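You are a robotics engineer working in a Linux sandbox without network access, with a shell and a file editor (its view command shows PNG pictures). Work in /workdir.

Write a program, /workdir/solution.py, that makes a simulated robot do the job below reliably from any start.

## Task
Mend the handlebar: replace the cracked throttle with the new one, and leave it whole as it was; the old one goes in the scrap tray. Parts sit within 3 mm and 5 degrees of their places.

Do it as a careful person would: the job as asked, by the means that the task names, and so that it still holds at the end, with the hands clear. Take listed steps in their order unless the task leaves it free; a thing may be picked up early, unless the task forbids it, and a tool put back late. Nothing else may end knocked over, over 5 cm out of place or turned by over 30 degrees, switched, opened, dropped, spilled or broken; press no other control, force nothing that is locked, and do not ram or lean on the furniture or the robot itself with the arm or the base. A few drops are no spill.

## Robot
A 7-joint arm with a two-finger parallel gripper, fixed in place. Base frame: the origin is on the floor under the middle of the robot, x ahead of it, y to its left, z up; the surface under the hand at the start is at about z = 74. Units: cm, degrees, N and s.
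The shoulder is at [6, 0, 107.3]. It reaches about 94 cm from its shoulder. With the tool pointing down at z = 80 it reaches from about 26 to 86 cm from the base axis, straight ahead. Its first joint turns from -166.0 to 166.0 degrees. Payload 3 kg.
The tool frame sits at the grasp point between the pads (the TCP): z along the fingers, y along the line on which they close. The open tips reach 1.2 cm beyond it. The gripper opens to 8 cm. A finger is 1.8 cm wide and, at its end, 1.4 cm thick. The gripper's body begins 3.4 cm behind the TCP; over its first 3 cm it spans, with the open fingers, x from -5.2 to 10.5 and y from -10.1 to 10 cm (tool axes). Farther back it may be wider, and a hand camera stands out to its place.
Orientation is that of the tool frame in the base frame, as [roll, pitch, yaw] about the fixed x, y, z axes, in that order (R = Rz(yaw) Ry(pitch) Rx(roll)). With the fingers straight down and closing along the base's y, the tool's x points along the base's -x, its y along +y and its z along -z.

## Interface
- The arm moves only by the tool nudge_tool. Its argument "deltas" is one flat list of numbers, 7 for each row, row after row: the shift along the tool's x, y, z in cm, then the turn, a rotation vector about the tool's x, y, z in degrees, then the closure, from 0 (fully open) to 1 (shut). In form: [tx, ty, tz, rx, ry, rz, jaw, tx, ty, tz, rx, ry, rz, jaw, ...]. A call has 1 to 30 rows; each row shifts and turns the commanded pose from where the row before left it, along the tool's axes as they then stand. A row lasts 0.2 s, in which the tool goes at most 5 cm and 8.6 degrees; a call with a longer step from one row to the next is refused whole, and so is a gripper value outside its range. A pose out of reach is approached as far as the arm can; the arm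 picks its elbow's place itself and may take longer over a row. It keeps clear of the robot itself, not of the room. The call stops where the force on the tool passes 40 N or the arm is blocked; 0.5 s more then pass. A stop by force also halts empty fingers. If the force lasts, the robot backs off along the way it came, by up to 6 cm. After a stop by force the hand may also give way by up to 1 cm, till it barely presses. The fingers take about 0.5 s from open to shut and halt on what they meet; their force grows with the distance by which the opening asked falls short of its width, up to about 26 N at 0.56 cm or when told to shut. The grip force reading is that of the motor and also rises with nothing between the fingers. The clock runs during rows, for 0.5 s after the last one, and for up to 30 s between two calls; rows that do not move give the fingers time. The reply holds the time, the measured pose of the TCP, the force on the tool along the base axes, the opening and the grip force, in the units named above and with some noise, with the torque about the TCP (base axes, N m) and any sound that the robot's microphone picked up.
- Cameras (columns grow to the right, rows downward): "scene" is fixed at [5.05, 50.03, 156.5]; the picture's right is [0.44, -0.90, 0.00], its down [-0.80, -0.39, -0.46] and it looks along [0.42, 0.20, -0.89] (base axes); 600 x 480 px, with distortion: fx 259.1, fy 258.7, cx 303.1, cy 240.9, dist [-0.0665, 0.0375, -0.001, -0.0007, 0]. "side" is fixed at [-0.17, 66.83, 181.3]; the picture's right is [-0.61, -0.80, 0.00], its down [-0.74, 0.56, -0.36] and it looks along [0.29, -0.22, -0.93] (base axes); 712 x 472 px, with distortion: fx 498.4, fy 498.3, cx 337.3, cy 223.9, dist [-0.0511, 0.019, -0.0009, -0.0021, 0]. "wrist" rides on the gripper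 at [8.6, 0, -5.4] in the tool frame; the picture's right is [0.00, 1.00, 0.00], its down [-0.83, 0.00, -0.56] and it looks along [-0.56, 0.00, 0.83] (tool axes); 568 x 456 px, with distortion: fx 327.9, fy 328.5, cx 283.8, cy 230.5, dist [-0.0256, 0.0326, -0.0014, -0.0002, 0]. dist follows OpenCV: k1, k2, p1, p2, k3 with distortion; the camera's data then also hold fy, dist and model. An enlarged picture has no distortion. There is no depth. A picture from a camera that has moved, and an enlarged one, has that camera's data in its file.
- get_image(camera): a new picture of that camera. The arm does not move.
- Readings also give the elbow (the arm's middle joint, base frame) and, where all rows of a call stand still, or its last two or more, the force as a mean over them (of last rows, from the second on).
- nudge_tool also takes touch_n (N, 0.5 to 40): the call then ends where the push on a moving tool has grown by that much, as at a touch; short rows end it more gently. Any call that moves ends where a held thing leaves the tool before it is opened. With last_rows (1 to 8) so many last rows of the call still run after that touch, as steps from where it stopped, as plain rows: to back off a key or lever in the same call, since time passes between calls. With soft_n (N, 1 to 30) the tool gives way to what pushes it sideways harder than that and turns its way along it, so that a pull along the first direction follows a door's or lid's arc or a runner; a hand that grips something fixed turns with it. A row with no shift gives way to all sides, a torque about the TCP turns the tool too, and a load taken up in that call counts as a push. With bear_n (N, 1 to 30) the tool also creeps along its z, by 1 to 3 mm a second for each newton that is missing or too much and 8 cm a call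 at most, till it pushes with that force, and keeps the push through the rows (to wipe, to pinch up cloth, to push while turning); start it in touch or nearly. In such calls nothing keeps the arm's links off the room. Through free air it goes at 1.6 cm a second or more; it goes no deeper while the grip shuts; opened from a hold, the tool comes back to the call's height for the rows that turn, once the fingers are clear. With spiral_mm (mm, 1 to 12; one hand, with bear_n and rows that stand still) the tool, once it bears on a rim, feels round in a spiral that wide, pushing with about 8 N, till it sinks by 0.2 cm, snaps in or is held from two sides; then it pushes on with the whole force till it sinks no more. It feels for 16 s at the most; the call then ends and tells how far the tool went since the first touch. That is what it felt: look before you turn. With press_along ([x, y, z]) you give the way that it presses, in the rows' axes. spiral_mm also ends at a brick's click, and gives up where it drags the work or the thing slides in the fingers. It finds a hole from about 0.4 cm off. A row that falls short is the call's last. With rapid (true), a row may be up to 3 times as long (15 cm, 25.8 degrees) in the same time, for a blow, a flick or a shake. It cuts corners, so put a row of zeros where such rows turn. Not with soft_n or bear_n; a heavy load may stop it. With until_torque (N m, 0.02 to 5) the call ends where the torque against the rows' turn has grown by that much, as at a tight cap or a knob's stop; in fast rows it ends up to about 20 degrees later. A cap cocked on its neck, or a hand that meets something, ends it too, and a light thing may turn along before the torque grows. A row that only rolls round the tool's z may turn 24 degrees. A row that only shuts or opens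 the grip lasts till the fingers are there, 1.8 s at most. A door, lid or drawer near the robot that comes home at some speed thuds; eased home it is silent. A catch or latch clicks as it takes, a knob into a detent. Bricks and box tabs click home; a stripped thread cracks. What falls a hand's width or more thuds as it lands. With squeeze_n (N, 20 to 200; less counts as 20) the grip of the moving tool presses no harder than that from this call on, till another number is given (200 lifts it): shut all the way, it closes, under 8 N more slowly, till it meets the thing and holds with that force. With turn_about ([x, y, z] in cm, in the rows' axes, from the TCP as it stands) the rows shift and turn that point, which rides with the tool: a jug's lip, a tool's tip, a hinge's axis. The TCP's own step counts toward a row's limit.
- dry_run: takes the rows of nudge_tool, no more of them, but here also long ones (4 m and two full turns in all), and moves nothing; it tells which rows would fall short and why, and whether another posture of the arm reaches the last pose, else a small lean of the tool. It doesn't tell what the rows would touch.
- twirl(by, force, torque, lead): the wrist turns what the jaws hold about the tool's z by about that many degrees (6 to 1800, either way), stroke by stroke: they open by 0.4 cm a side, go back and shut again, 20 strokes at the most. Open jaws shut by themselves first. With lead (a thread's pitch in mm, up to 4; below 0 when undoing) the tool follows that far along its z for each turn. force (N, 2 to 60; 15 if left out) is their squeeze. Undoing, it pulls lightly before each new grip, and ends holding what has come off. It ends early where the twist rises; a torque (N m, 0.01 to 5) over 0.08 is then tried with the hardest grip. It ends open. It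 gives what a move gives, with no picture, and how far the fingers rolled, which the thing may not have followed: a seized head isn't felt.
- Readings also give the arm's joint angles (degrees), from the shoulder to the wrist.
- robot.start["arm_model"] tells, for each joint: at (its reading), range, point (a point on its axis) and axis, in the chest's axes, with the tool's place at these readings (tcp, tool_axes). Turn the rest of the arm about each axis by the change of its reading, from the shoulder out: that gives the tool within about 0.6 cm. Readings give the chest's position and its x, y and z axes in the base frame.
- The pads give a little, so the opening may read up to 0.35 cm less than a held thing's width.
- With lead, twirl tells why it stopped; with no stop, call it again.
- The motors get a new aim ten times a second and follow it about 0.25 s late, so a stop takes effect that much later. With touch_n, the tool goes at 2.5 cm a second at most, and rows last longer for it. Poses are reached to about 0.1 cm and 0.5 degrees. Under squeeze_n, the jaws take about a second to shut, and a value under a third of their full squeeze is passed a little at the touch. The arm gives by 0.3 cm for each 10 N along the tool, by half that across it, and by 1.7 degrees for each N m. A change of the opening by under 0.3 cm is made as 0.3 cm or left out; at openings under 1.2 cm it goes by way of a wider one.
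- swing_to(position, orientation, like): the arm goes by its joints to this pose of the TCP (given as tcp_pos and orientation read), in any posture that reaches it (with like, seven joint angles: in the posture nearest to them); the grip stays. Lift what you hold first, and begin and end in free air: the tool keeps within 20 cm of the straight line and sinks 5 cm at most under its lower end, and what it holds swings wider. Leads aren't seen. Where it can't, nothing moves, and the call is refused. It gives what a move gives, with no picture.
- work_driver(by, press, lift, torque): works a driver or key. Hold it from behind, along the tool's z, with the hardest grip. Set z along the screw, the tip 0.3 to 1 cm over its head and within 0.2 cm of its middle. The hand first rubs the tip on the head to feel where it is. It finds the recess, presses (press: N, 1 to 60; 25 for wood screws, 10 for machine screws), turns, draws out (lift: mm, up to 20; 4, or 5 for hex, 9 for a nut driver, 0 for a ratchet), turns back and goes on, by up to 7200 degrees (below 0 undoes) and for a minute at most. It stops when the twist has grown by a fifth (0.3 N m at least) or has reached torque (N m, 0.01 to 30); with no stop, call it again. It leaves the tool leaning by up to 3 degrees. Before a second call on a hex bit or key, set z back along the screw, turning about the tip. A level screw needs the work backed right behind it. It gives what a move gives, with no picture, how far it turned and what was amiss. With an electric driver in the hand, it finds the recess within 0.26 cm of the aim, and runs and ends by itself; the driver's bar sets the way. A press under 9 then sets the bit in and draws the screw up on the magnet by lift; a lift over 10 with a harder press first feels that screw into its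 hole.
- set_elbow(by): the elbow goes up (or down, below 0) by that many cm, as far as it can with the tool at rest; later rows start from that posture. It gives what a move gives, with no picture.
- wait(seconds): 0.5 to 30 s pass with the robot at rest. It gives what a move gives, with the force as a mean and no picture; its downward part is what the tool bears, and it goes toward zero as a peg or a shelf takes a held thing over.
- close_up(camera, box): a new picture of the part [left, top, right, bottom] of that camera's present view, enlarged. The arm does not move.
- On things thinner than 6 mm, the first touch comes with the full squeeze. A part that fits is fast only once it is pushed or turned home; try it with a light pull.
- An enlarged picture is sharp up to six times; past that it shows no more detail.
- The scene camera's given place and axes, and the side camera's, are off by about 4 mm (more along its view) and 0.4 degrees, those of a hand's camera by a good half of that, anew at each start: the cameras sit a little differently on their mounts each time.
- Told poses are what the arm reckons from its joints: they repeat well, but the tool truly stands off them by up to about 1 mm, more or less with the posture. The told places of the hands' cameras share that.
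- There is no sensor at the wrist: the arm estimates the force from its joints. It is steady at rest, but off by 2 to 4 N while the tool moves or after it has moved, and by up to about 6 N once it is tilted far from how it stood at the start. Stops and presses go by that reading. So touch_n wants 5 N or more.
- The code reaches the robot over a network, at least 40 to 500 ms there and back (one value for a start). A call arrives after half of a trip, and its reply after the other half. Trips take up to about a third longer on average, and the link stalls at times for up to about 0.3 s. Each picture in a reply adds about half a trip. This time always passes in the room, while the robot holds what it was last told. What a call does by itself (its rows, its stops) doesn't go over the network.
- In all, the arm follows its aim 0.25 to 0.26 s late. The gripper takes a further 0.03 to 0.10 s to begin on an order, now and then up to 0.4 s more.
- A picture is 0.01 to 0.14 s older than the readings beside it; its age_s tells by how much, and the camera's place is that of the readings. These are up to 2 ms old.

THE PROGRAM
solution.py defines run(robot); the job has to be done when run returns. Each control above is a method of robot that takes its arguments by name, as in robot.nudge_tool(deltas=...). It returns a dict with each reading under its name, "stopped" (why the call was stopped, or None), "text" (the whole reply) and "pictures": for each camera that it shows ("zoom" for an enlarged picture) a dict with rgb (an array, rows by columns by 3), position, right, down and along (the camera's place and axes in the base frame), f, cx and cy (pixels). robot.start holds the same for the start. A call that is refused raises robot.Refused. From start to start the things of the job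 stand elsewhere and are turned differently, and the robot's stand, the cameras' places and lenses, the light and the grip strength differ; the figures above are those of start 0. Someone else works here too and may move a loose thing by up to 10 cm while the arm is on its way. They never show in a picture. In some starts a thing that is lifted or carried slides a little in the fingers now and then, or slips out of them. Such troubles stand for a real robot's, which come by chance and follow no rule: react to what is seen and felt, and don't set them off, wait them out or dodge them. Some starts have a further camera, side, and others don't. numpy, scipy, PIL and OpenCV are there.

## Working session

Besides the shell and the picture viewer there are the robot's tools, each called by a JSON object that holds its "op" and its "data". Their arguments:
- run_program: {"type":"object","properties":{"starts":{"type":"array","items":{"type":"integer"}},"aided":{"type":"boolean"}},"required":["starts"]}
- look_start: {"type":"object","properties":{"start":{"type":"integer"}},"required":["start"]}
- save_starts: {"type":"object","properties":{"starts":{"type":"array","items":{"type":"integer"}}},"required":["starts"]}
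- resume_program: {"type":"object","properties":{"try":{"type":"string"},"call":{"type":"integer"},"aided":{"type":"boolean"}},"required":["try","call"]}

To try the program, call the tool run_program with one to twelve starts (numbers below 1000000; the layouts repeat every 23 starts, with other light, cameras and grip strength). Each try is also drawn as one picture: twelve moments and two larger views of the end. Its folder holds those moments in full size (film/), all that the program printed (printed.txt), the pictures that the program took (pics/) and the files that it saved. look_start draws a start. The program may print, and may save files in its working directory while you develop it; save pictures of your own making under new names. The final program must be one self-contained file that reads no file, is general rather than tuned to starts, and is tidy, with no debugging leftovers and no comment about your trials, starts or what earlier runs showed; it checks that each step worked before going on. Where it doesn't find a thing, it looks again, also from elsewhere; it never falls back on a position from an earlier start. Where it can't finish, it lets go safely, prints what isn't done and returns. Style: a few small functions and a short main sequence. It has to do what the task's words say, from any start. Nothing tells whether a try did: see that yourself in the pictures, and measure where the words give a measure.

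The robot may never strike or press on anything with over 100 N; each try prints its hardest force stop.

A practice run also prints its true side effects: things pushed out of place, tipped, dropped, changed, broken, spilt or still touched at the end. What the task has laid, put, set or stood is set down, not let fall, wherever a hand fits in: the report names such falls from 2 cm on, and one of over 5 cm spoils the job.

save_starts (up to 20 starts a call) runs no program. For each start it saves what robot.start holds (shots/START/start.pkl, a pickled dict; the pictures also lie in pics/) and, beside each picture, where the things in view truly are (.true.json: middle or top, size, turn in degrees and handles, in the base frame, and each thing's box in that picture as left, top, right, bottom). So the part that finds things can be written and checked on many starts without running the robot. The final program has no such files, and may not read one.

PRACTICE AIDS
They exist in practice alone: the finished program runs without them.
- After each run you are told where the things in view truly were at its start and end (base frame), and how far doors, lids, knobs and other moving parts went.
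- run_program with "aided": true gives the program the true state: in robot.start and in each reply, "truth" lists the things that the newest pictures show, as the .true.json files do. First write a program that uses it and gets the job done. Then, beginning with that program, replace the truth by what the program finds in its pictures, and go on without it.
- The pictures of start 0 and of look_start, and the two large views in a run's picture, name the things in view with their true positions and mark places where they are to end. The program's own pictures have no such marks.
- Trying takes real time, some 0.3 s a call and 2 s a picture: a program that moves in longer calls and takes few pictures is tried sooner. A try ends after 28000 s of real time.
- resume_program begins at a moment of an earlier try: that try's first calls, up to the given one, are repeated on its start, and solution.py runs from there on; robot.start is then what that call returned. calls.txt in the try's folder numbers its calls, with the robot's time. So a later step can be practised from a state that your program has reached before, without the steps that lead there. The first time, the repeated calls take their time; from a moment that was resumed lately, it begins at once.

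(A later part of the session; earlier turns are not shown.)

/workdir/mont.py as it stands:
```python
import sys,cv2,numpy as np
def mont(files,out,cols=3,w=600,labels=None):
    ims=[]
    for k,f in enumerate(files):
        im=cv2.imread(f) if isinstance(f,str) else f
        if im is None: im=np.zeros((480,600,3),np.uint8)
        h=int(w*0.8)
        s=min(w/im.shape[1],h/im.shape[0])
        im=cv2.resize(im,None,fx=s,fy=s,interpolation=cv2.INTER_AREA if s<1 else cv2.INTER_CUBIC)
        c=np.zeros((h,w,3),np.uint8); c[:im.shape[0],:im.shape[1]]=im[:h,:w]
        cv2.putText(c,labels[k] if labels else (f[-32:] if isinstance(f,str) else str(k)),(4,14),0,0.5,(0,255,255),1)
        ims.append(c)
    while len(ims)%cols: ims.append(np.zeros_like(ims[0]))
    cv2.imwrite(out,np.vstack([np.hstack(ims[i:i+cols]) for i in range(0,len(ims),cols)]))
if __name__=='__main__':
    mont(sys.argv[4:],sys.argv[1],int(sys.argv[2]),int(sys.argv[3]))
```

{"op": "run_program", "data": {"starts": [0], "aided": true}}

```text
start 0: the program ran to its end; ended at 36 s after 29 calls; force stops 1, the hardest at 52 N; side effects: none; picture: runs/004_start0/film.png
truly, at the start (base frame, cm): new throttle middle [37.6, 42.0, 77.3], turned -29.0 degrees; spacer collar middle [46.5, 47.7, 84.5], turned 45.0 degrees; half grip middle [49.3, 44.9, 84.5], turned 135.0 degrees; bar end cap middle [51.8, 42.3, 84.5], turned 135.0 degrees; cracked throttle middle [43.7, 50.5, 84.5], turned -45.0 degrees; scrap tray top [19.2, 53.1, 74.4], turned -45.0 degrees; parts rest middle [47.5, 36.4, 75.0], turned -29.0 degrees; scrap tray middle [19.2, 53.1, 75.5], turned -45.0 degrees
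truly, at the end (base frame, cm): new throttle middle [37.6, 42.0, 77.3], turned -29.0 degrees; spacer collar middle [46.5, 47.7, 84.5], turned 45.0 degrees; half grip middle [49.3, 44.8, 84.5], turned 47.0 degrees; bar end cap middle [51.8, 42.3, 84.5], turned 135.0 degrees; cracked throttle middle [43.7, 50.5, 84.5], turned -45.0 degrees; scrap tray top [19.2, 53.1, 74.4], turned -45.0 degrees; parts rest middle [47.5, 36.4, 75.0], turned -29.0 degrees; leaflet middle [67.6, 55.9, 87.3], turned -38.0 degrees; scrap tray middle [19.2, 53.1, 75.5], turned -45.0 degrees
06.1, 93.7, 109.5, 95.2]
{'name': 'bar end cap', 'centre': [51.8, 42.3, 84.5], 'size': [3.4, 3.4, 2.8], 'yaw': 135.0, 'tilt': 90, 'foot_top_z': [82.8, 86.2]} None
go err [ 0.05 -0.05 -0.01] |t 28.9 p [47.95, 42.11, 90.51] [-120.0, -26.5, 56.7] F [-0.1, 2.5, 0.2] M [-0.39, -0.02, 0.14] open 0.0 20.2 stop None q [-102.4, -53.3, 119.1, 105.6, 93.5, 109.9, 95.0]
{'name': 'bar end cap', 'centre': [51.8, 42.3, 84.5], 'size': [3.4, 3.4, 2.8], 'yaw': 135.0, 'tilt': 90, 'foot_top_z': [82.8, 86.2]} None
go err [-0.03 -0.02 -0.02] |t 30.2 p [48.27, 41.74, 90.49] [-120.0, -26.5, 56.7] F [1.3, 2.9, 0.9] M [-0.52, -0.05, 0.29] open 0.0 19.9 stop None q [-103.0, -53.5, 119.1, 105.3, 93.3, 110.3, 94.8]
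{'name': 'bar end cap', 'centre': [51.8, 42.3, 84.5], 'size': [3.4, 3.4, 2.8], 'yaw': 135.0, 'tilt': 90, 'foot_top_z': [82.8, 86.2]} None
go err [0.03 0.01 0.01] |t 31.5 p [48.65, 41.4, 90.5] [-120.0, -26.5, 56.7] F [-0.8, 2.1, -0.1] M [-0.44, -0.02, -0.03] open 0.0 19.3 stop None q [-103.7, -53.7, 119.1, 104.9, 93.1, 110.7, 94.7]
{'name': 'bar end cap', 'centre': [51.8, 42.3, 84.5], 'size': [3.4, 3.4, 2.8], 'yaw': 135.0, 'tilt': 90, 'foot_top_z': [82.8, 86.2]} None
go err [-0.   -0.02  0.  ] |t 32.7 p [49.0, 41.03, 90.5] [-120.0, -26.5, 56.7] F [-1.0, 2.9, 0.7] M [-0.55, 0.02, -0.02] open 0.0 20.2 stop None q [-104.3, -54.0, 119.1, 104.5, 92.9, 111.0, 94.5]
{'name': 'bar end cap', 'centre': [51.8, 42.3, 84.5], 'size': [3.4, 3.4, 2.8], 'yaw': 135.0, 'tilt': 90, 'foot_top_z': [82.8, 86.2]} None
go err [ 0.01  0.05 -0.05] |t 34.0 p [49.36, 40.73, 90.45] [-120.0, -26.5, 56.7] F [-0.1, 0.9, 0.4] M [-0.42, 0.08, -0.08] open 0.0 20.1 stop None q [-105.0, -54.3, 119.1, 104.0, 92.7, 111.4, 94.4]
{'name': 'bar end cap', 'centre': [51.8, 42.3, 84.5], 'size': [3.4, 3.4, 2.8], 'yaw': 135.0, 'tilt': 90, 'foot_top_z': [82.8, 86.2]} None
go err [-0.07  0.01  0.02] |t 34.9 p [51.41, 38.62, 90.47] [-120.0, -26.5, 56.8] F [-0.5, 1.8, -0.1] M [-0.27, 0.01, 0.02] open 0.0 19.7 stop None q [-108.9, -55.8, 119.2, 101.3, 91.7, 113.6, 93.6]
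time_s: 34.9
tcp_pos: [51.41, 38.62, 90.47]
orientation: [-120.0, -26.5, 56.8]
force: [-0.5, 1.8, -0.1]
moment: [-0.27, 0.01, 0.02]
opening: 0.0
grasp_force: 19.7
joint angles: [-108.9, -55.8, 119.2, 101.3, 91.7, 113.6, 93.6]
elbow: [22.01, 24.48, 121.81]
joints allow a turn about the tool's z of: [20.0, -300.0]
chest position: [-0.01, 0.0, 107.3]
chest axes: [[1.0, 0.0001, 0.0], [-0.0001, 1.0, -0.0001], [0.0, 0.0001, 1.0]]
stops so far: 1, the hardest at 52 N
```

```bash
cd /workdir; head -16 runs/004_start0/printed.txt | cut -c1-330; cd runs/004_start0/pics; python3 /workdir/mont.py /workdir/pics/m1.png 3 600 $(ls *.png | grep -v ^000 | head -6)
```

```text
go err [ 0.    0.01 -0.04] |t 4.6 p [25.0, 48.01, 114.96] [-179.8, 0.1, -44.6] F [1.1, 1.0, 0.2] M [0.09, 0.12, 0.03] open 8.0 0.0 stop None q [64.0, -8.2, 4.2, 116.3, 0.6, 71.6, -67.5]
every row is in reach
go err [-0.01  0.   -0.08] |t 10.7 p [24.99, 48.0, 114.92] [173.2, -64.5, 142.2] F [-0.7, 1.5, 1.6] M [-0.51, -0.1, 0.11] open 8.0 0.1 stop None q [57.6, -10.6, -7.0, 131.3, 69.3, 71.9, 60.6]
go err [ 0.02 -0.01 -0.01] |t 13.8 p [25.02, 47.99, 114.99] [-119.6, -30.6, 61.1] F [0.3, 1.6, -0.3] M [-0.25, -0.07, -0.08] open 8.0 0.0 stop None q [40.1, -10.5, 9.2, 131.0, 71.3, 74.9, 118.7]
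go err [ 0.   -0.01  0.01] |t 15.0 p [25.0, 47.99, 115.01] [-119.8, -30.0, 60.8] F [-0.9, 2.6, 2.9] M [-0.43, -0.23, -0.01] open 8.0 0.0 stop None q [24.6, -11.5, 23.7, 130.8, 73.1, 77.2, 118.8]
grip |t 16.6 p [25.0, 47.99, 115.0] [-119.8, -30.0, 60.8] F [-0.9, 2.6, 2.9] M [-0.43, -0.23, -0.01] open 0.99 0.1 stop None q [24.7, -11.5, 23.6, 130.8, 73.1, 77.2, 118.8]
grip |t 18.1 p [25.0, 47.99, 115.0] [-119.8, -30.0, 60.8] F [-0.9, 2.5, 2.9] M [-0.42, -0.23, -0.01] open 7.97 0.0 stop None q [24.7, -11.5, 23.6, 130.8, 73.1, 77.2, 118.8]
go err [-34.4   18.24  14.79] |t 19.2 p [25.34, 47.85, 114.79] [-120.0, -29.4, 59.9] F [-0.4, 2.2, 1.2] M [-0.37, 0.04, 0.16] open 7.97 0.0 stop None q [7.3, -13.8, 39.1, 130.9, 75.7, 80.4, 118.6]
go err [-32.89  17.38  31.31] |t 20.4 p [26.85, 46.99, 113.31] [-121.2, -26.7, 56.1] F [0.3, 1.6, 1.0] M [-0.22, 0.03, -0.03] open 7.97 0.0 stop None q [-32.1, -37.0, 66.9, 131.9, 90.8, 101.2, 118.5]
go err [-25.38   5.12  16.81] |t 21.5 p [26.84, 47.0, 113.31] [-121.3, -26.7, 56.1] F [0.1, 1.5, 1.6] M [-0.25, -0.07, -0.06] open 7.97 0.0 stop None q [-32.1, -36.9, 66.9, 131.9, 90.7, 101.1, 118.5]
go err [-4.89  0.89  5.86] |t 24.5 p [47.33, 42.77, 90.36] [-119.8, -26.5, 56.6] F [-1.2, 2.7, 5.1] M [-0.41, -0.06, 0.22] open 6.98 0.1 stop stopped in row 10: the force on the tool passed its limit at 52 N (the readings are from after the stop); the commanded pose is now the measured one q [-101.6, -53.1, 119.4, 106.1, 94.0, 1
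grip |t 26.0 p [47.21, 42.8, 90.44] [-120.0, -26.5, 56.7] F [-0.3, 1.1, -0.1] M [-0.32, -0.02, 0.04] open 0.0 19.7 stop None q [-101.2, -52.9, 119.2, 106.4, 93.9, 109.1, 95.2]
go err [-0.01  0.06  0.08] |t 27.6 p [47.55, 42.51, 90.52] [-120.0, -26.5, 56.7] F [-2.1, 1.6, 0.2] M [-0.29, -0.13, -0.09] open 0.0 20.0 stop None q [-101.7, -53.0, 119.1, 106.1, 93.7, 109.5, 95.2]
{'name': 'bar end cap', 'centre': [51.8, 42.3, 84.5], 'size': [3.4, 3.4, 2.8], 'yaw': 135.0, 'tilt': 90, 'foot_top_z': [82.8, 86.2]} None
go err [ 0.05 -0.05 -0.01] |t 28.9 p [47.95, 42.11, 90.51] [-120.0, -26.5, 56.7] F [-0.1, 2.5, 0.2] M [-0.39, -0.02, 0.14] open 0.0 20.2 stop None q [-102.4, -53.3, 119.1, 105.6, 93.5, 109.9, 95.0]
{'name': 'bar end cap', 'centre': [51.8, 42.3, 84.5], 'size': [3.4, 3.4, 2.8], 'yaw': 135.0, 'tilt': 90, 'foot_top_z': [82.8, 86.2]} None
```

View /workdir/pics/m1.png

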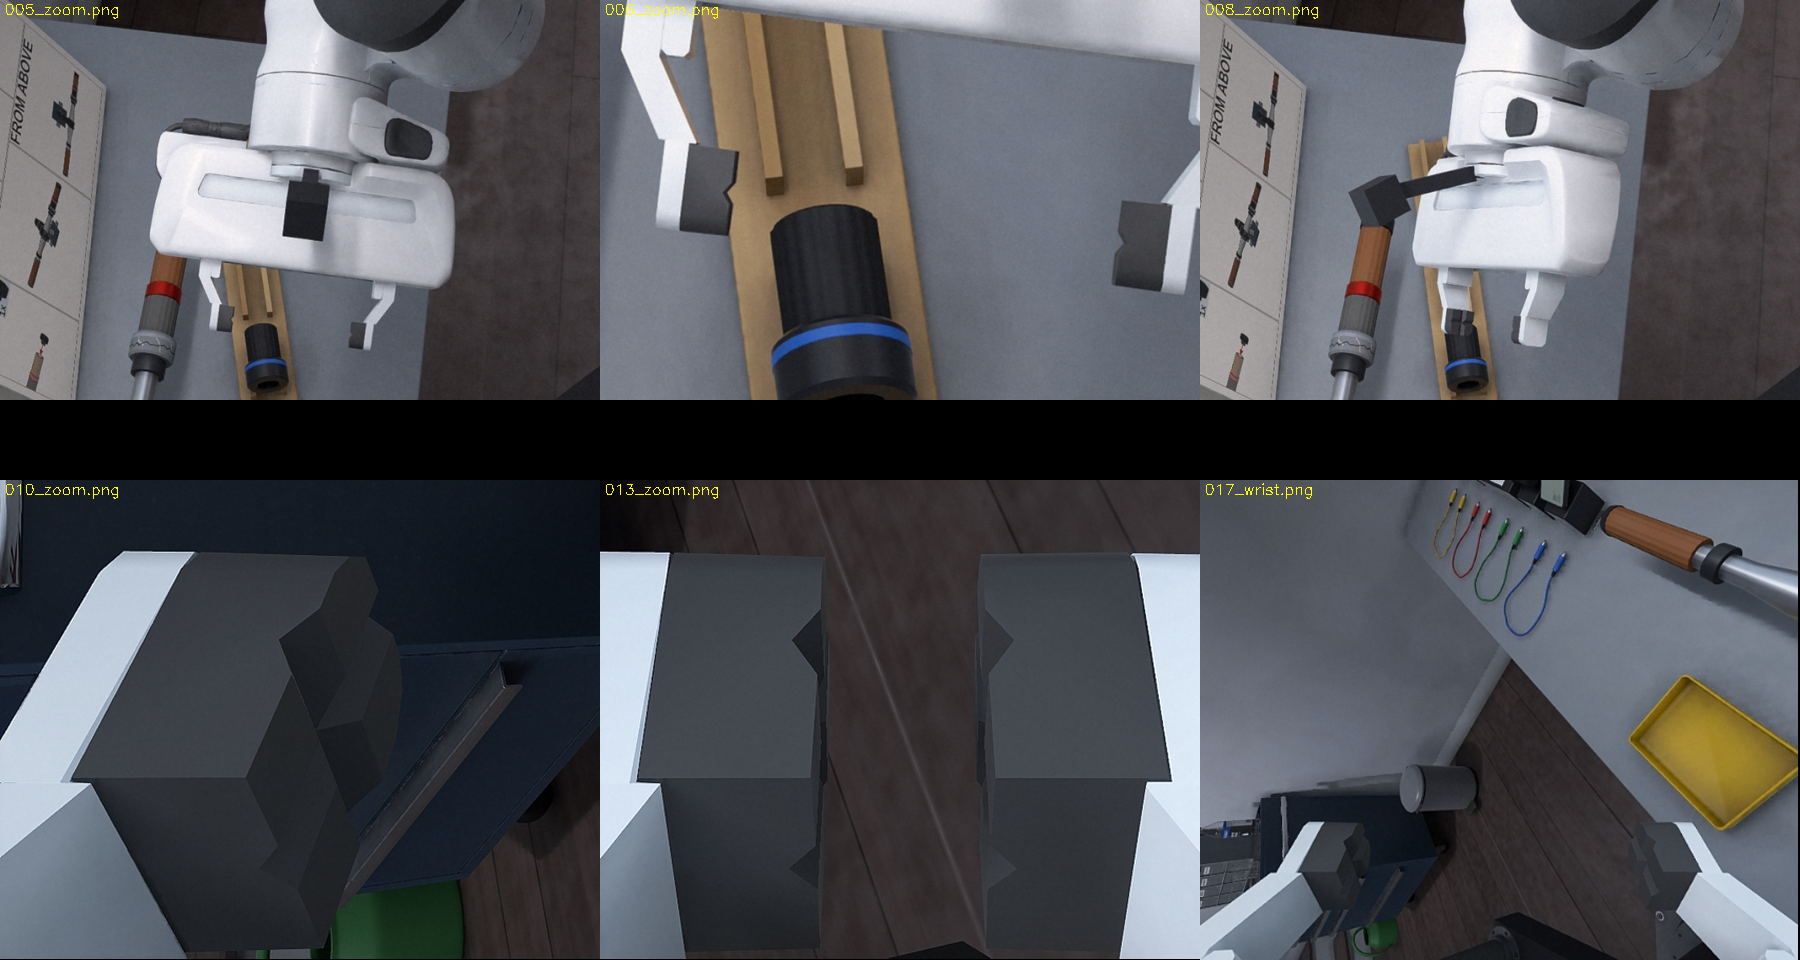

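```bash
cd /workdir; cat > base.py <<'E'
import numpy as np, cv2, pickle
from scipy.spatial.transform import Rotation as Rot
np.set_printoptions(precision=2,suppress=True,linewidth=200)
UP=np.array([0,0,1.])
def unit(v): v=np.asarray(v,float); return v/np.linalg.norm(v)
def rot(axis,deg): return Rot.from_rotvec(unit(axis)*deg,degrees=True).as_matrix()
def pose(r): return np.array(r['tcp_pos'],float), Rot.from_euler('xyz',r['orientation'],degrees=True).as_matrix()
def frame(x,z):
    z=unit(z); x=unit(x-z*(x@z)); return np.column_stack([x,np.cross(z,x),z])
def split(p,R):
    ax=np.cross(-UP,R[:,2]); s=np.linalg.norm(ax)
    lean=ax/s*np.arctan2(s,-R[2,2]) if s>1e-9 else np.zeros(3)
    x=Rot.from_rotvec(-lean).apply(R[:,0])
    az=np.arctan2(p[1],p[0]-6); yaw=np.arctan2(x[1],x[0])
    mid=az+np.radians(225)
    return lean,mid+(yaw-mid+np.pi)%(2*np.pi)-np.pi
def join(lean,yaw): return Rot.from_rotvec(lean).as_matrix()@frame(np.array([np.cos(yaw),np.sin(yaw),0]),-UP)
class Arm:
    def __init__(s,robot):
        s.robot=robot; s.r=robot.start; s.jaw=0. if s.r['opening']>7.5 else 1.; s.p,s.R=pose(s.r)
    def rows(s,p,R,step=4.,turn=7.):
        l0,y0=split(s.p,s.R); l1,y1=split(p,R)
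        n=max(1,int(np.ceil(max(np.linalg.norm(p-s.p)/step,np.degrees(np.linalg.norm(l1-l0)+abs(y1-y0))/turn))))
        out=[];Rk=s.R.copy()
        for k in range(1,n+1):
            Rn=join(l0+(l1-l0)*k/n,y0+(y1-y0)*k/n)
            out.append([*(Rk.T@(p-s.p)/n),*Rot.from_matrix(Rk.T@Rn).as_rotvec(degrees=True),s.jaw]); Rk=Rn
        return out
    def call(s,rows,**k):
        s.r=s.robot.nudge_tool(deltas=[float(v) for r in rows for v in r],**k)
        s.p,s.R=pose(s.r); return s.r
    def go(s,p,R=None,step=4.,turn=7.,free=False,**k):
        R=s.R if R is None else R
        rows=s.rows(np.asarray(p,float),R,step,turn)
        for i in range(0,len(rows),30):
            s.call(rows[i:i+30],**k)
            if s.r['stopped']: break
        s.log('go err %s'%np.round(s.p-p,2))
        if not free and not k and np.linalg.norm(s.p-p)>1: raise RuntimeError('short '+s.r['text'])
        return s.r
    def grip(s,w,**k):
        s.jaw=float(np.clip(1-w/8,0,1)); s.call([[0]*6+[s.jaw]],**k); s.log('grip')
    def log(s,t=''):
        r=s.r; ex=[l for l in r['text'].split('\n') if l.split(':')[0] not in ('time_s','tcp_pos','orientation','force','moment','opening','grasp_force','joint angles','elbow','chest position','chest axes',"joints allow a turn about the tool's z of")]
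        print(t,'|t',r['time_s'],'p',r['tcp_pos'],r['orientation'],'F',r['force'],'M',r['moment'],'op',r['opening'],r['grasp_force'],ex or '')
def truth(r):
    T={}
    for t in r.get('truth',[]):
        if 'centre' in t: T[t['name']]=t
    return T
def proj(c,P):
    d=np.asarray(P)-c['position']; z=d@c['along']
    return np.array([c['cx']+c['f']*(d@c['right'])/z,c['cy']+c['f']*(d@c['down'])/z])
def zoom(robot,cam,P,half):
    c=robot.start['pictures'][cam]; q=proj(c,P)
    return robot.close_up(camera=cam,box=[int(q[0]-half),int(q[1]-half*.7),int(q[0]+half),int(q[1]+half*.7)])
E
cat > x1.py <<'E'
def run(robot):
    a=Arm(robot)
    cap=np.array([51.8,42.35,84.5]); u=unit([1,-1,0]); n=np.cross(UP,u); R=frame(u,-UP)
    ur=np.array([np.cos(np.radians(-29)),np.sin(np.radians(-29)),0]); nr=np.cross(UP,ur); Rr=frame(ur,-UP)
    rest=np.array([47.5,36.4,75.])
    def show(name):
        r=robot.get_image(camera='wrist'); t=truth(r).get(name); print('   ',name,t and (t['centre'],t['yaw'],t['tilt']))
    a.go(cap+12*UP+12*u,R); a.go(rest+20*ur+4*UP,Rr); robot.get_image(camera='wrist')
    a.go(cap+12*UP+12*u,R)
    for name,s,out,slot in (('bar end cap',0.7,3,15.5),('half grip',-3.6,9,7.0),('spacer collar',-7.6,11,12.5)):
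        print('=====',name)
        a.go(cap+s*u+8*UP,R); a.grip(6.)
        a.go(cap+s*u,R); a.grip(0); show(name)
        for k in range(1,5):
            a.go(cap+(s+0.4*k)*u,R,step=0.2,free=True)
        a.go(cap+(s+out)*u,R,step=0.5); show(name)
        a.go(rest+slot*ur+9.5*UP,Rr)
        a.go(rest+slot*ur+3.5*UP,Rr)
        a.go(rest+slot*ur+0.5*UP,Rr,step=0.2,touch_n=5); show(name)
        a.grip(5.5); show(name)
        a.go(rest+slot*ur+14*UP,Rr)
    a.go(cap+4*u+2*UP,R); robot.get_image(camera='wrist'); robot.close_up(camera='wrist',box=[204,220,364,360])
    a.go(cap-10*u+8*UP,R); a.go(cap-10*u,R); a.grip(0); show('cracked throttle')
    for k in range(1,5):
        a.go(cap+(-10+0.4*k)*u,R,step=0.2,free=True)
    a.go(cap+6*u,R,step=0.5); show('cracked throttle')
E
cat base.py x1.py > solution.py
```

```text
(no output)
```

{"op": "run_program", "data": {"starts": [0], "aided": true}}

```text
start 0: the program crashed; ended at 88 s after 70 calls; force stops 2, the hardest at 43 N; side effects: none; picture: runs/005_start0/film.png
truly, at the start (base frame, cm): new throttle middle [37.6, 42.0, 77.3], turned -29.0 degrees; spacer collar middle [46.5, 47.7, 84.5], turned 45.0 degrees; half grip middle [49.3, 44.9, 84.5], turned 135.0 degrees; bar end cap middle [51.8, 42.3, 84.5], turned 135.0 degrees; cracked throttle middle [43.7, 50.5, 84.5], turned -45.0 degrees; scrap tray top [19.2, 53.1, 74.4], turned -45.0 degrees; parts rest middle [47.5, 36.4, 75.0], turned -29.0 degrees; scrap tray middle [19.2, 53.1, 75.5], turned -45.0 degrees
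truly, at the end (base frame, cm): new throttle middle [37.6, 42.0, 77.3], turned -25.0 degrees; spacer collar middle [58.5, 30.3, 77.5], turned 61.0 degrees; half grip middle [53.7, 33.0, 77.2], turned -119.0 degrees; bar end cap middle [60.6, 29.2, 77.3], turned 147.0 degrees; cracked throttle middle [49.5, 44.7, 84.5], turned -135.0 degrees; scrap tray top [19.2, 53.1, 74.4], turned -45.0 degrees; parts rest middle [47.5, 36.4, 75.0], turned -29.0 degrees; leaflet middle [67.6, 55.9, 87.3], turned -38.0 degrees; scrap tray middle [19.2, 53.1, 75.5], turned -45.0 degrees
, 0.3, -45.2] F [-0.4, 1.8, 2.3] M [-0.47, 0.36, 0.28] op 2.21 25.3 ['mean force: [-0.66, 2.12, 1.19]']
    cracked throttle ([49.5, 44.7, 84.5], -135.0, 90)
go err [-0.29  0.31 -0.08] |t 81.0 p [44.72, 49.45, 84.42] [-180.0, 0.2, -45.0] F [-4.2, 9.7, 0.9] M [-0.34, -0.06, -0.18] op 2.21 26.1 
go err [-0.56  0.58 -0.08] |t 82.7 p [44.73, 49.44, 84.42] [179.9, 0.1, -44.9] F [-14.3, 21.1, -0.6] M [-0.26, 0.02, -0.15] op 2.21 25.9 
go err [-0.85  0.87 -0.08] |t 84.6 p [44.73, 49.44, 84.42] [179.9, 0.1, -44.9] F [-1.2, 4.3, 1.0] M [-0.12, -0.25, -0.23] op 2.21 25.8 ['stops so far: 1, the hardest at 41 N', 'stopped in row 7: the force on the tool passed its limit at 41 N (the readings are from after the stop); the commanded pose is now the measured one']
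go err [-1.12  1.14 -0.08] |t 87.1 p [44.74, 49.43, 84.42] [179.8, 0.2, -44.6] F [-18.2, 27.9, 1.0] M [-0.73, -0.08, -0.43] op 2.21 26.4 ['stops so far: 1, the hardest at 41 N']
go err [-11.3   11.34  -0.06] |t 88.2 p [44.74, 49.45, 84.44] [179.9, 0.3, -44.7] F [-0.9, 5.0, 2.0] M [-0.33, -0.14, -0.1] op 2.21 25.8 ['stops so far: 2, the hardest at 43 N', 'stopped in row 3: the force on the tool passed its limit at 43 N (the readings are from after the stop); the commanded pose is now the measured one']
Traceback (most recent call last):
  File "solution.py", line 82, in run
    a.go(cap+6*u,R,step=0.5); show('cracked throttle')
    ~~~~^^^^^^^^^^^^^^^^^^^^
  File "solution.py", line 39, in go
    if not free and not k and np.linalg.norm(s.p-p)>1: raise RuntimeError('short '+s.r['text'])
                                                       ^^^^^^^^^^^^^^^^^^^^^^^^^^^^^^^^^^^^^^^^
RuntimeError: short time_s: 88.2
tcp_pos: [44.74, 49.45, 84.44]
orientation: [179.9, 0.3, -44.7]
force: [-0.9, 5.0, 2.0]
moment: [-0.33, -0.14, -0.1]
opening: 2.21
grasp_force: 25.8
joint angles: [41.8, 32.0, 10.5, 109.6, -8.2, 39.2, -78.3]
elbow: [22.58, 16.92, 129.81]
joints allow a turn about the tool's z of: [230.0, -160.0]
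chest position: [0.01, 0.01, 107.29]
chest axes: [[1.0, -0.0002, 0.0], [0.0002, 1.0, -0.0001], [0.0, 0.0001, 1.0]]
stops so far: 2, the hardest at 43 N
stopped in row 3: the force on the tool passed its limit at 43 N (the readings are from after the stop); the commanded pose is now the measured one
```

```bash
cd /workdir; head -62 runs/005_start0/printed.txt | cut -c1-230; cd runs/005_start0/pics; ls *.png | wc -l; python3 /workdir/mont.py /workdir/pics/m1.png 4 480 $(ls *.png | grep -v ^000 | head -16)
```

```text
go err [ 0.04 -0.    0.02] |t 4.7 p [60.33, 33.86, 96.52] [179.8, 0.0, -44.6] F [0.5, 1.3, 0.3] M [-0.15, 0.12, 0.06] op 8.0 0.0 
go err [-0.03  0.03  0.07] |t 6.3 p [64.96, 26.73, 79.07] [-180.0, -0.1, -29.3] F [0.1, 2.1, 1.0] M [-0.4, 0.16, -0.14] op 8.0 0.1 
go err [-0.15 -0.04 -0.02] |t 8.3 p [60.14, 33.82, 96.48] [-179.9, 0.2, -45.2] F [0.0, 1.2, 0.8] M [-0.38, 0.01, -0.17] op 8.0 0.0 
===== bar end cap
go err [ 0.11 -0.08 -0.02] |t 9.6 p [52.4, 41.78, 92.48] [-180.0, -0.3, -45.1] F [-0.6, -0.3, 0.8] M [-0.23, -0.02, -0.1] op 8.0 0.1 
grip |t 10.7 p [52.41, 41.83, 92.49] [-180.0, -0.2, -45.0] F [-1.4, 2.3, 0.7] M [-0.41, -0.07, -0.06] op 6.02 0.1 ['mean force: [-1.15, 1.92, 0.75]']
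go err [0.02 0.11 0.06] |t 11.7 p [52.31, 41.97, 84.56] [-180.0, -0.2, -45.0] F [-0.5, 0.3, 0.6] M [-0.16, 0.26, -0.15] op 6.02 0.0 
grip |t 13.3 p [52.3, 41.87, 84.49] [-179.9, 0.3, -45.0] F [0.3, 0.2, 1.1] M [-0.15, 0.36, -0.11] op 3.26 25.3 ['mean force: [0.24, 0.21, 1.04]']
    bar end cap ([51.8, 42.3, 84.5], 99.0, 90)
go err [-0.28  0.3   0.  ] |t 14.9 p [52.3, 41.87, 84.5] [180.0, -0.1, -44.9] F [-5.0, 8.0, 0.8] M [-0.31, 0.31, -0.2] op 3.26 26.2 
go err [ 0.32 -0.22 -0.02] |t 16.6 p [53.18, 41.07, 84.48] [179.9, -0.2, -45.0] F [0.0, 1.1, 0.8] M [-0.21, 0.21, -0.08] op 3.26 25.7 ['heard: pop']
go err [-0.06  0.   -0.03] |t 17.5 p [53.08, 41.01, 84.47] [180.0, -0.2, -45.0] F [-0.3, 1.3, 0.4] M [-0.2, 0.16, -0.1] op 3.26 25.9 
go err [-0.04 -0.11  0.03] |t 18.8 p [53.39, 40.61, 84.53] [-179.9, 0.3, -45.1] F [0.1, 1.1, 0.5] M [-0.22, 0.32, -0.06] op 3.26 26.3 
go err [0.05 0.1  0.02] |t 20.1 p [54.47, 39.83, 84.52] [180.0, -0.2, -44.9] F [-2.2, 0.7, 0.2] M [-0.25, 0.02, -0.19] op 3.26 25.9 
    bar end cap ([54.0, 40.3, 84.5], -106.0, 90)
go err [-0.02 -0.06 -0.03] |t 21.8 p [61.04, 28.83, 84.47] [-179.8, 0.2, -28.7] F [-1.5, 2.2, 1.7] M [-0.42, 0.07, -0.04] op 3.26 26.0 
go err [ 0.08 -0.03 -0.03] |t 22.9 p [61.14, 28.86, 78.47] [179.8, -0.2, -29.3] F [-2.1, 0.5, 0.1] M [-0.29, -0.13, -0.17] op 3.26 26.0 
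go err [-0.05  0.03  1.9 ] |t 25.2 p [61.01, 28.92, 77.4] [179.8, -0.1, -29.2] F [-1.7, 0.5, 0.7] M [-0.2, -0.11, 0.08] op 3.26 26.4 ["stopped in row 8: the force on the tool changed by as much as was asked; the commanded pose now
    bar end cap ([60.5, 29.2, 77.4], -115.0, 90)
grip |t 26.6 p [61.01, 28.92, 77.4] [179.9, -0.1, -29.2] F [-1.1, 0.7, -0.2] M [-0.2, -0.12, 0.06] op 5.47 0.0 ['mean force: [-1.19, 0.62, -0.08]']
    bar end cap ([60.6, 29.2, 77.3], 144.0, 94)
go err [ 0.01 -0.04 -0.04] |t 28.2 p [61.07, 28.85, 88.96] [179.8, -0.1, -29.2] F [-0.3, 0.0, -1.3] M [-0.03, -0.03, -0.1] op 5.47 0.1 
===== half grip
go err [-0.   -0.05  0.16] |t 30.1 p [49.25, 44.85, 92.66] [-179.8, 0.1, -44.7] F [0.2, 0.9, 0.2] M [-0.29, -0.09, 0.09] op 5.47 0.1 
grip |t 31.1 p [49.24, 44.84, 92.63] [-179.8, 0.3, -44.5] F [0.7, 1.5, -0.3] M [-0.36, -0.01, 0.08] op 5.98 0.1 ['mean force: [0.77, 1.52, -0.25]']
go err [ 0.01 -0.03  0.06] |t 32.4 p [49.26, 44.87, 84.56] [-180.0, 0.2, -45.1] F [-0.7, 0.8, 0.1] M [-0.22, -0.01, -0.11] op 5.98 0.1 
grip |t 34.0 p [49.26, 44.88, 84.55] [179.9, -0.2, -45.0] F [-1.8, 2.0, -0.2] M [-0.24, -0.12, -0.2] op 3.1 25.6 ['mean force: [-1.3, 1.84, 0.04]']
    half grip ([49.3, 44.8, 84.5], -133.0, 90)
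go err [-0.01  0.02  0.03] |t 35.4 p [49.53, 44.63, 84.53] [-179.8, 0.0, -45.2] F [-1.3, 2.4, 2.0] M [-0.15, 0.07, -0.13] op 3.1 26.0 
go err [-0.03  0.05  0.05] |t 36.6 p [49.79, 44.38, 84.55] [179.7, 0.0, -45.2] F [-2.3, 1.3, 3.7] M [-0.13, -0.01, -0.16] op 3.1 25.8 
go err [-0.01  0.03  0.02] |t 37.9 p [50.09, 44.08, 84.52] [-179.7, 0.0, -44.6] F [-1.5, 3.2, 5.2] M [-0.16, 0.15, -0.06] op 3.1 25.6 
go err [-0.02  0.02  0.06] |t 39.2 p [50.37, 43.78, 84.56] [179.9, 0.0, -45.0] F [-2.4, 2.2, 3.5] M [-0.08, -0.02, -0.06] op 3.1 26.1 
go err [ 0.   -0.1  -0.23] |t 42.9 p [55.62, 38.43, 84.27] [179.8, 0.2, -45.1] F [0.4, 0.8, 2.0] M [-0.41, 0.18, -0.03] op 3.1 26.3 
    half grip ([55.7, 38.4, 84.2], -150.0, 90)
go err [-0.06  0.05 -0.02] |t 44.4 p [53.56, 33.06, 84.48] [-179.7, -0.1, -29.3] F [-1.1, 2.1, 0.2] M [-0.09, -0.05, -0.11] op 3.1 25.9 
go err [ 0.04 -0.03  0.08] |t 45.5 p [53.66, 32.98, 78.58] [-180.0, 0.1, -28.8] F [-0.4, 0.5, 0.2] M [-0.07, 0.05, -0.05] op 3.1 25.7 
go err [ 0.05 -0.01  1.84] |t 47.9 p [53.67, 33.0, 77.34] [179.9, 0.2, -28.8] F [-2.6, 0.7, 2.0] M [-0.15, -0.1, -0.04] op 3.1 26.0 ["stopped in row 8: the force on the tool changed by as much as was asked; the commanded pose now 
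    half grip ([53.7, 33.0, 77.2], -135.0, 90)
grip |t 49.2 p [53.64, 32.97, 77.34] [179.9, 0.2, -28.8] F [-0.9, 1.0, 1.2] M [-0.23, -0.02, -0.1] op 5.5 0.1 ['mean force: [-1.5, 0.84, 1.43]']
    half grip ([53.7, 33.0, 77.2], -119.0, 90)
go err [-0.12  0.01 -0.01] |t 50.8 p [53.5, 33.02, 88.99] [179.8, -0.4, -29.3] F [-0.7, 0.7, -1.6] M [-0.13, 0.0, -0.15] op 5.5 0.0 
===== spacer collar
go err [-0.05  0.02  0.05] |t 52.8 p [46.38, 47.74, 92.55] [-179.7, 0.1, -44.8] F [-0.5, -0.5, 0.6] M [-0.15, 0.03, 0.0] op 5.5 0.1 
grip |t 53.6 p [46.4, 47.73, 92.51] [-179.9, 0.2, -44.8] F [0.3, 1.4, -0.5] M [-0.37, 0.08, 0.1] op 5.98 0.0 ['mean force: [-0.11, 0.92, -0.54]']
go err [ 0.03 -0.03  0.08] |t 54.9 p [46.46, 47.69, 84.58] [-179.9, 0.1, -44.7] F [-1.0, 1.4, 2.1] M [-0.3, -0.15, 0.18] op 5.98 0.0 
grip |t 56.5 p [46.45, 47.69, 84.56] [-179.9, 0.1, -45.2] F [-1.7, -0.9, 1.6] M [-0.09, -0.18, 0.15] op 3.49 25.5 ['mean force: [-1.64, -0.42, 1.74]']
    spacer collar ([46.5, 47.7, 84.5], -136.0, 90)
go err [0.03 0.03 0.04] |t 57.9 p [46.74, 47.47, 84.54] [180.0, -0.3, -44.7] F [-2.4, 1.9, 2.8] M [-0.31, -0.14, 0.06] op 3.49 26.0 
go err [-0.05  0.03  0.05] |t 59.2 p [46.94, 47.19, 84.55] [-179.8, 0.2, -45.1] F [-0.4, 2.6, 2.4] M [-0.22, 0.03, 0.06] op 3.49 26.2 
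go err [0.03 0.01 0.06] |t 60.4 p [47.3, 46.89, 84.56] [179.6, -0.1, -45.1] F [-4.0, 0.9, 2.2] M [-0.24, -0.12, -0.02] op 3.49 25.9 
go err [-0.04  0.02  0.04] |t 61.5 p [47.52, 46.61, 84.54] [-179.8, 0.0, -45.0] F [0.0, 2.4, 4.1] M [-0.25, 0.19, -0.12] op 3.49 26.5 
go err [ 0.05 -0.17 -0.22] |t 66.0 p [54.25, 39.78, 84.28] [-179.9, 0.1, -45.0] F [-0.4, 1.8, -0.2] M [-0.42, 0.23, -0.06] op 3.49 25.7 
    spacer collar ([54.3, 39.8, 84.2], -113.0, 90)
go err [-0.07  0.06  0.05] |t 67.5 p [58.36, 30.4, 84.55] [-180.0, 0.1, -28.9] F [-1.7, 0.8, -0.1] M [-0.1, 0.09, 0.16] op 3.49 26.3 
go err [ 0.16 -0.03  0.01] |t 68.6 p [58.59, 30.31, 78.51] [180.0, 0.0, -29.1] F [-0.9, -0.4, -0.4] M [-0.02, -0.12, -0.04] op 3.49 25.8 
go err [0.12 0.02 2.11] |t 70.7 p [58.55, 30.36, 77.61] [179.9, 0.1, -29.1] F [-1.0, 0.0, -0.3] M [-0.13, -0.02, 0.06] op 3.49 26.2 ["stopped in row 7: the force on the tool changed by as much as was asked; the commanded pose now 
    spacer collar ([58.5, 30.4, 77.5], -108.0, 90)
grip |t 72.0 p [58.55, 30.36, 77.61] [180.0, 0.1, -29.1] F [-0.9, 0.1, -0.5] M [-0.13, -0.02, 0.06] op 5.47 0.1 ['mean force: [-0.93, 0.09, -0.47]']
    spacer collar ([58.5, 30.3, 77.5], 61.0, 90)
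go err [-0.08 -0.02  0.01] |t 73.5 p [58.35, 30.32, 89.01] [179.9, 0.1, -29.1] F [-1.5, 0.0, -0.3] M [-0.1, 0.04, 0.03] op 5.47 0.0 
go err [ 0.08 -0.04 -0.06] |t 74.8 p [54.71, 39.48, 86.44] [179.7, -0.4, -45.3] F [-1.0, 0.8, -0.5] M [-0.41, 0.13, 0.09] op 5.47 0.1 
go err [-0.16 -0.08  0.1 ] |t 76.9 p [44.57, 49.34, 92.6] [-179.6, 0.0, -44.4] F [-1.2, -0.1, -1.4] M [-0.06, 0.01, -0.12] op 5.47 0.0 
19
```

View /workdir/pics/m1.png

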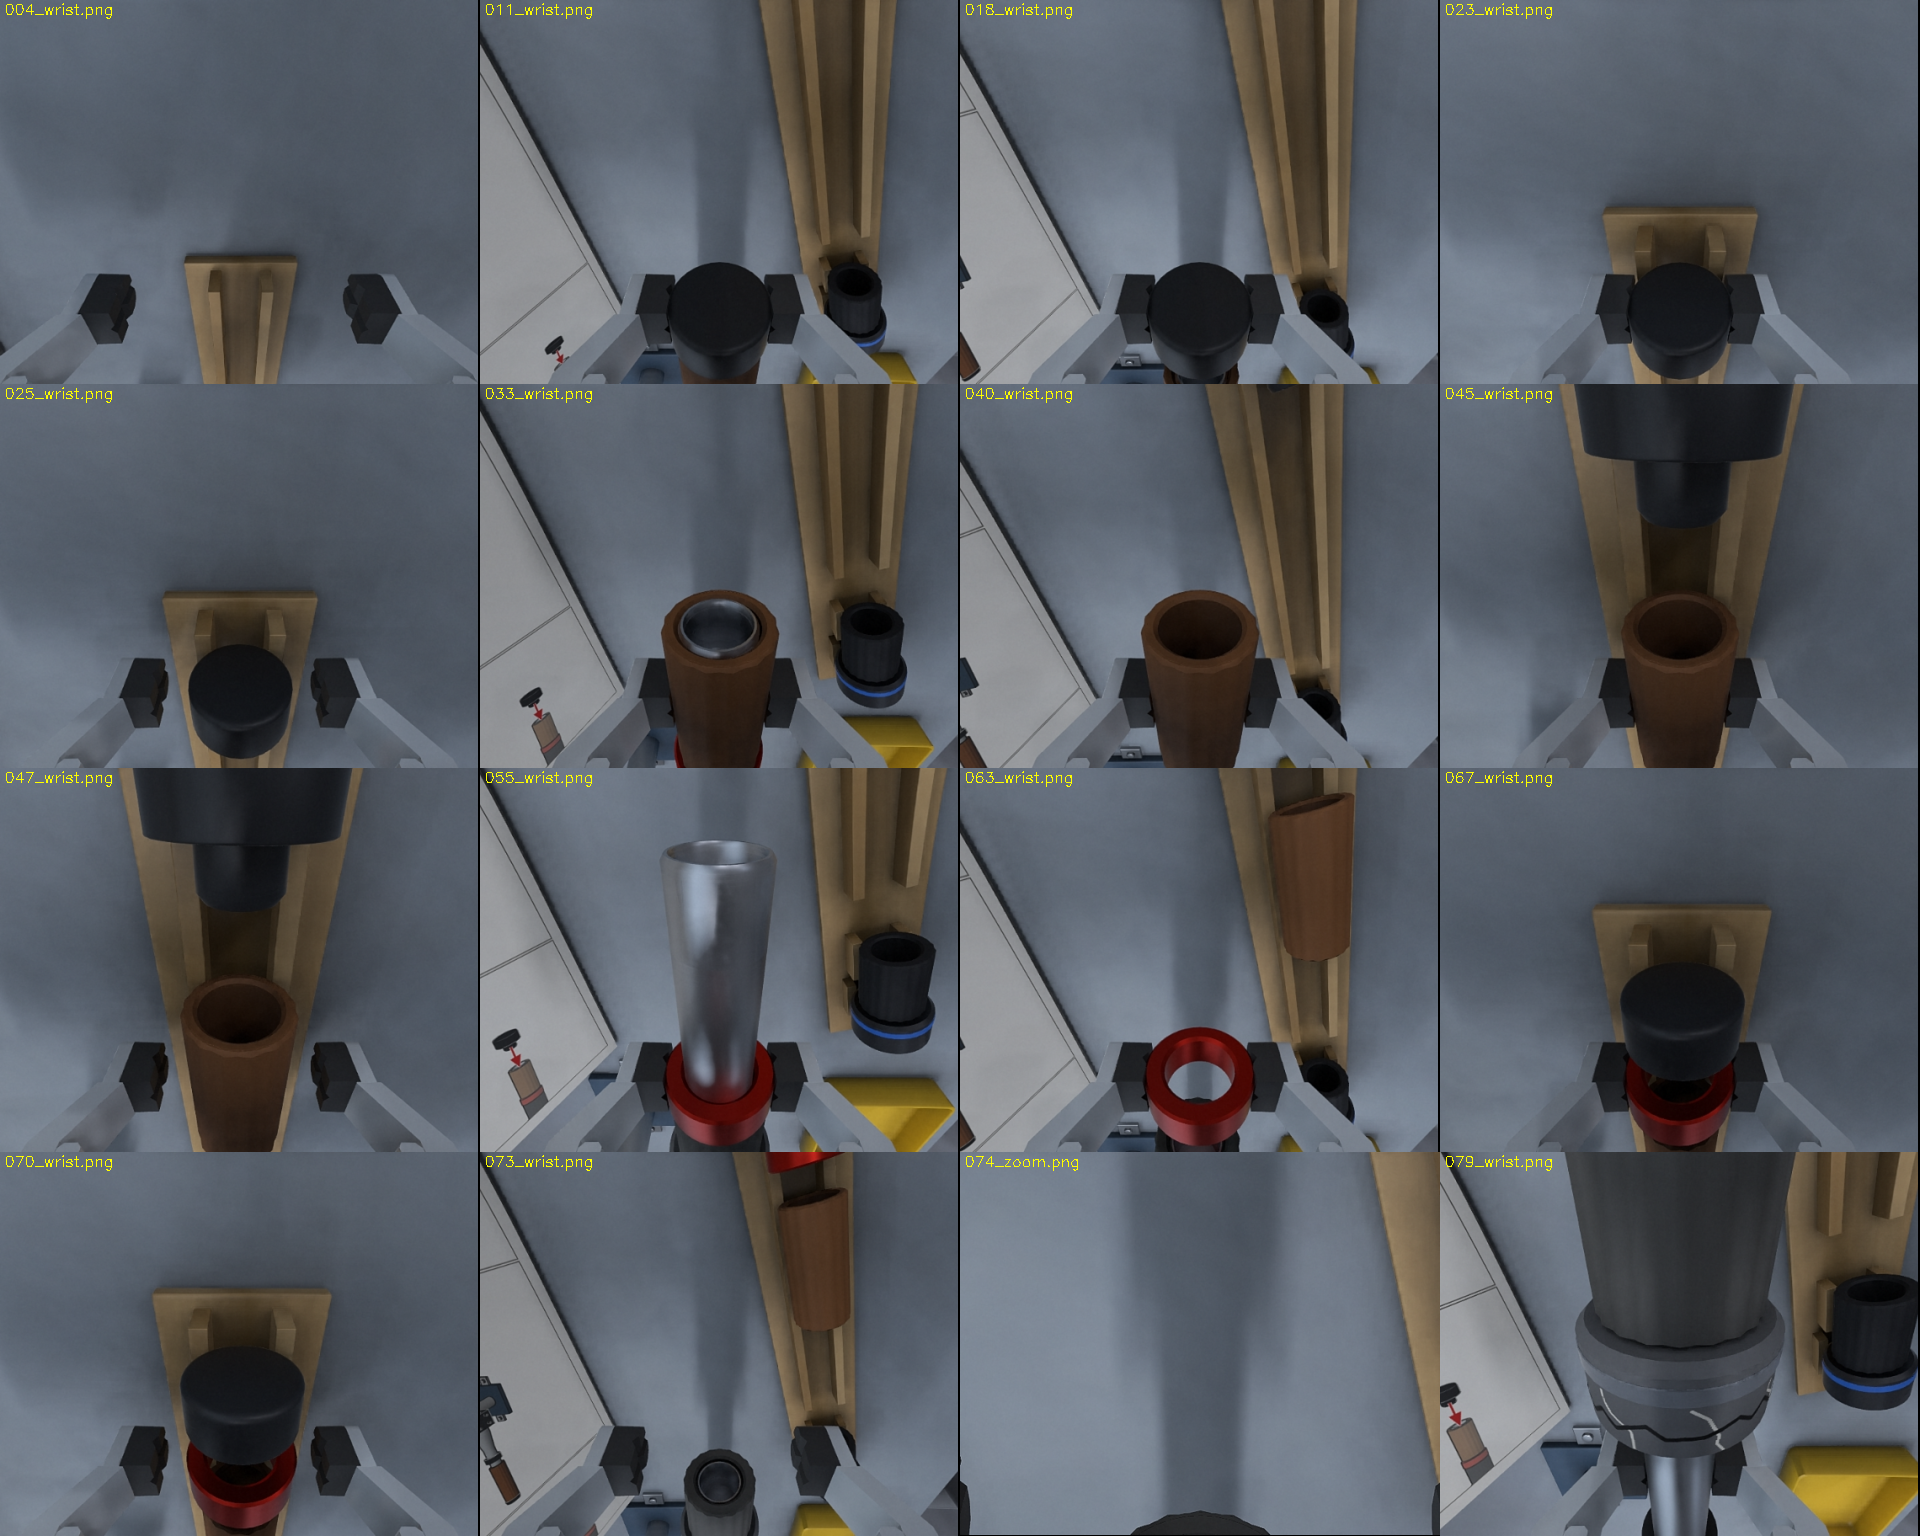

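```bash
cd /workdir; python3 - <<'E'
s=open('base.py').read()
s=s.replace("""        s.p,s.R=pose(s.r); return s.r
    def go""","""        for r in rows: s.p=s.p+s.R@r[:3]; s.R=s.R@Rot.from_rotvec(r[3:6],degrees=True).as_matrix()
        if s.r['stopped']: s.p,s.R=pose(s.r)
        return s.r
    def go""")
s=s.replace("s.log('go err %s'%np.round(s.p-p,2))","s.log('go err %s'%np.round(pose(s.r)[0]-p,2))").replace("np.linalg.norm(s.p-p)>1:","np.linalg.norm(pose(s.r)[0]-p)>1:")
open('base.py','w').write(s)
E
cat > x1.py <<'E'
def aim(P,back,dist,tilt):
    # camera looks at P from the horizontal direction back, tilt degrees off the vertical
    R=rot(np.cross(UP,back),tilt-34)@frame(back,-UP)
    cam=P-dist*(R@np.array([-.56,0,.83]))
    return cam-R@np.array([8.55,0,-5.45]),R
def run(robot):
    a=Arm(robot); T=truth(robot.start); D=[]
    def shot(l):
        r=robot.get_image(camera='wrist'); D.append((l,r['pictures']['wrist'],pose(r),r.get('truth'))); 
    y=np.radians(T['cracked throttle']['yaw']); u=np.array([np.cos(y),np.sin(y),0]); n=np.cross(UP,u)
    E=np.array(T['bar end cap']['centre'])-0.2*u
    for az in (50,0,-50) if a.p[1]>0 else (-50,0,50):
        d=rot(UP,az)@np.array([1.,0,0]); a.go(np.array([6,0,112.])+38*d,frame(-d,-UP)); shot('sweep%d'%az)
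    a.go(E-14*u-12*n+24*UP,frame(-n,-UP)); shot('over1')
    a.go(*aim(E+2*u-12*n-10*UP,-n,42,15)); shot('over2')
    a.go(*aim(E-8*u-8*n-10*UP,u,42,34)); shot('over3')
    a.go(*aim(E-6*u,u,20,34)); shot('bar1')
    a.go(*aim(E-5*u,unit(u+n),20,30)); shot('bar2')
    a.go(*aim(E-6*u,unit(u-n),20,55)); shot('bar3')
    a.go(*aim(E-6*u,-n,20,55)); shot('bar4')
    a.go(*aim(E-6*u,unit(-n-u),20,20)); shot('bar5')
    pickle.dump(D,open('survey.pkl','wb'))
    print('DONE')
E
cat base.py x1.py > solution.py
```

```text
(no output)
```

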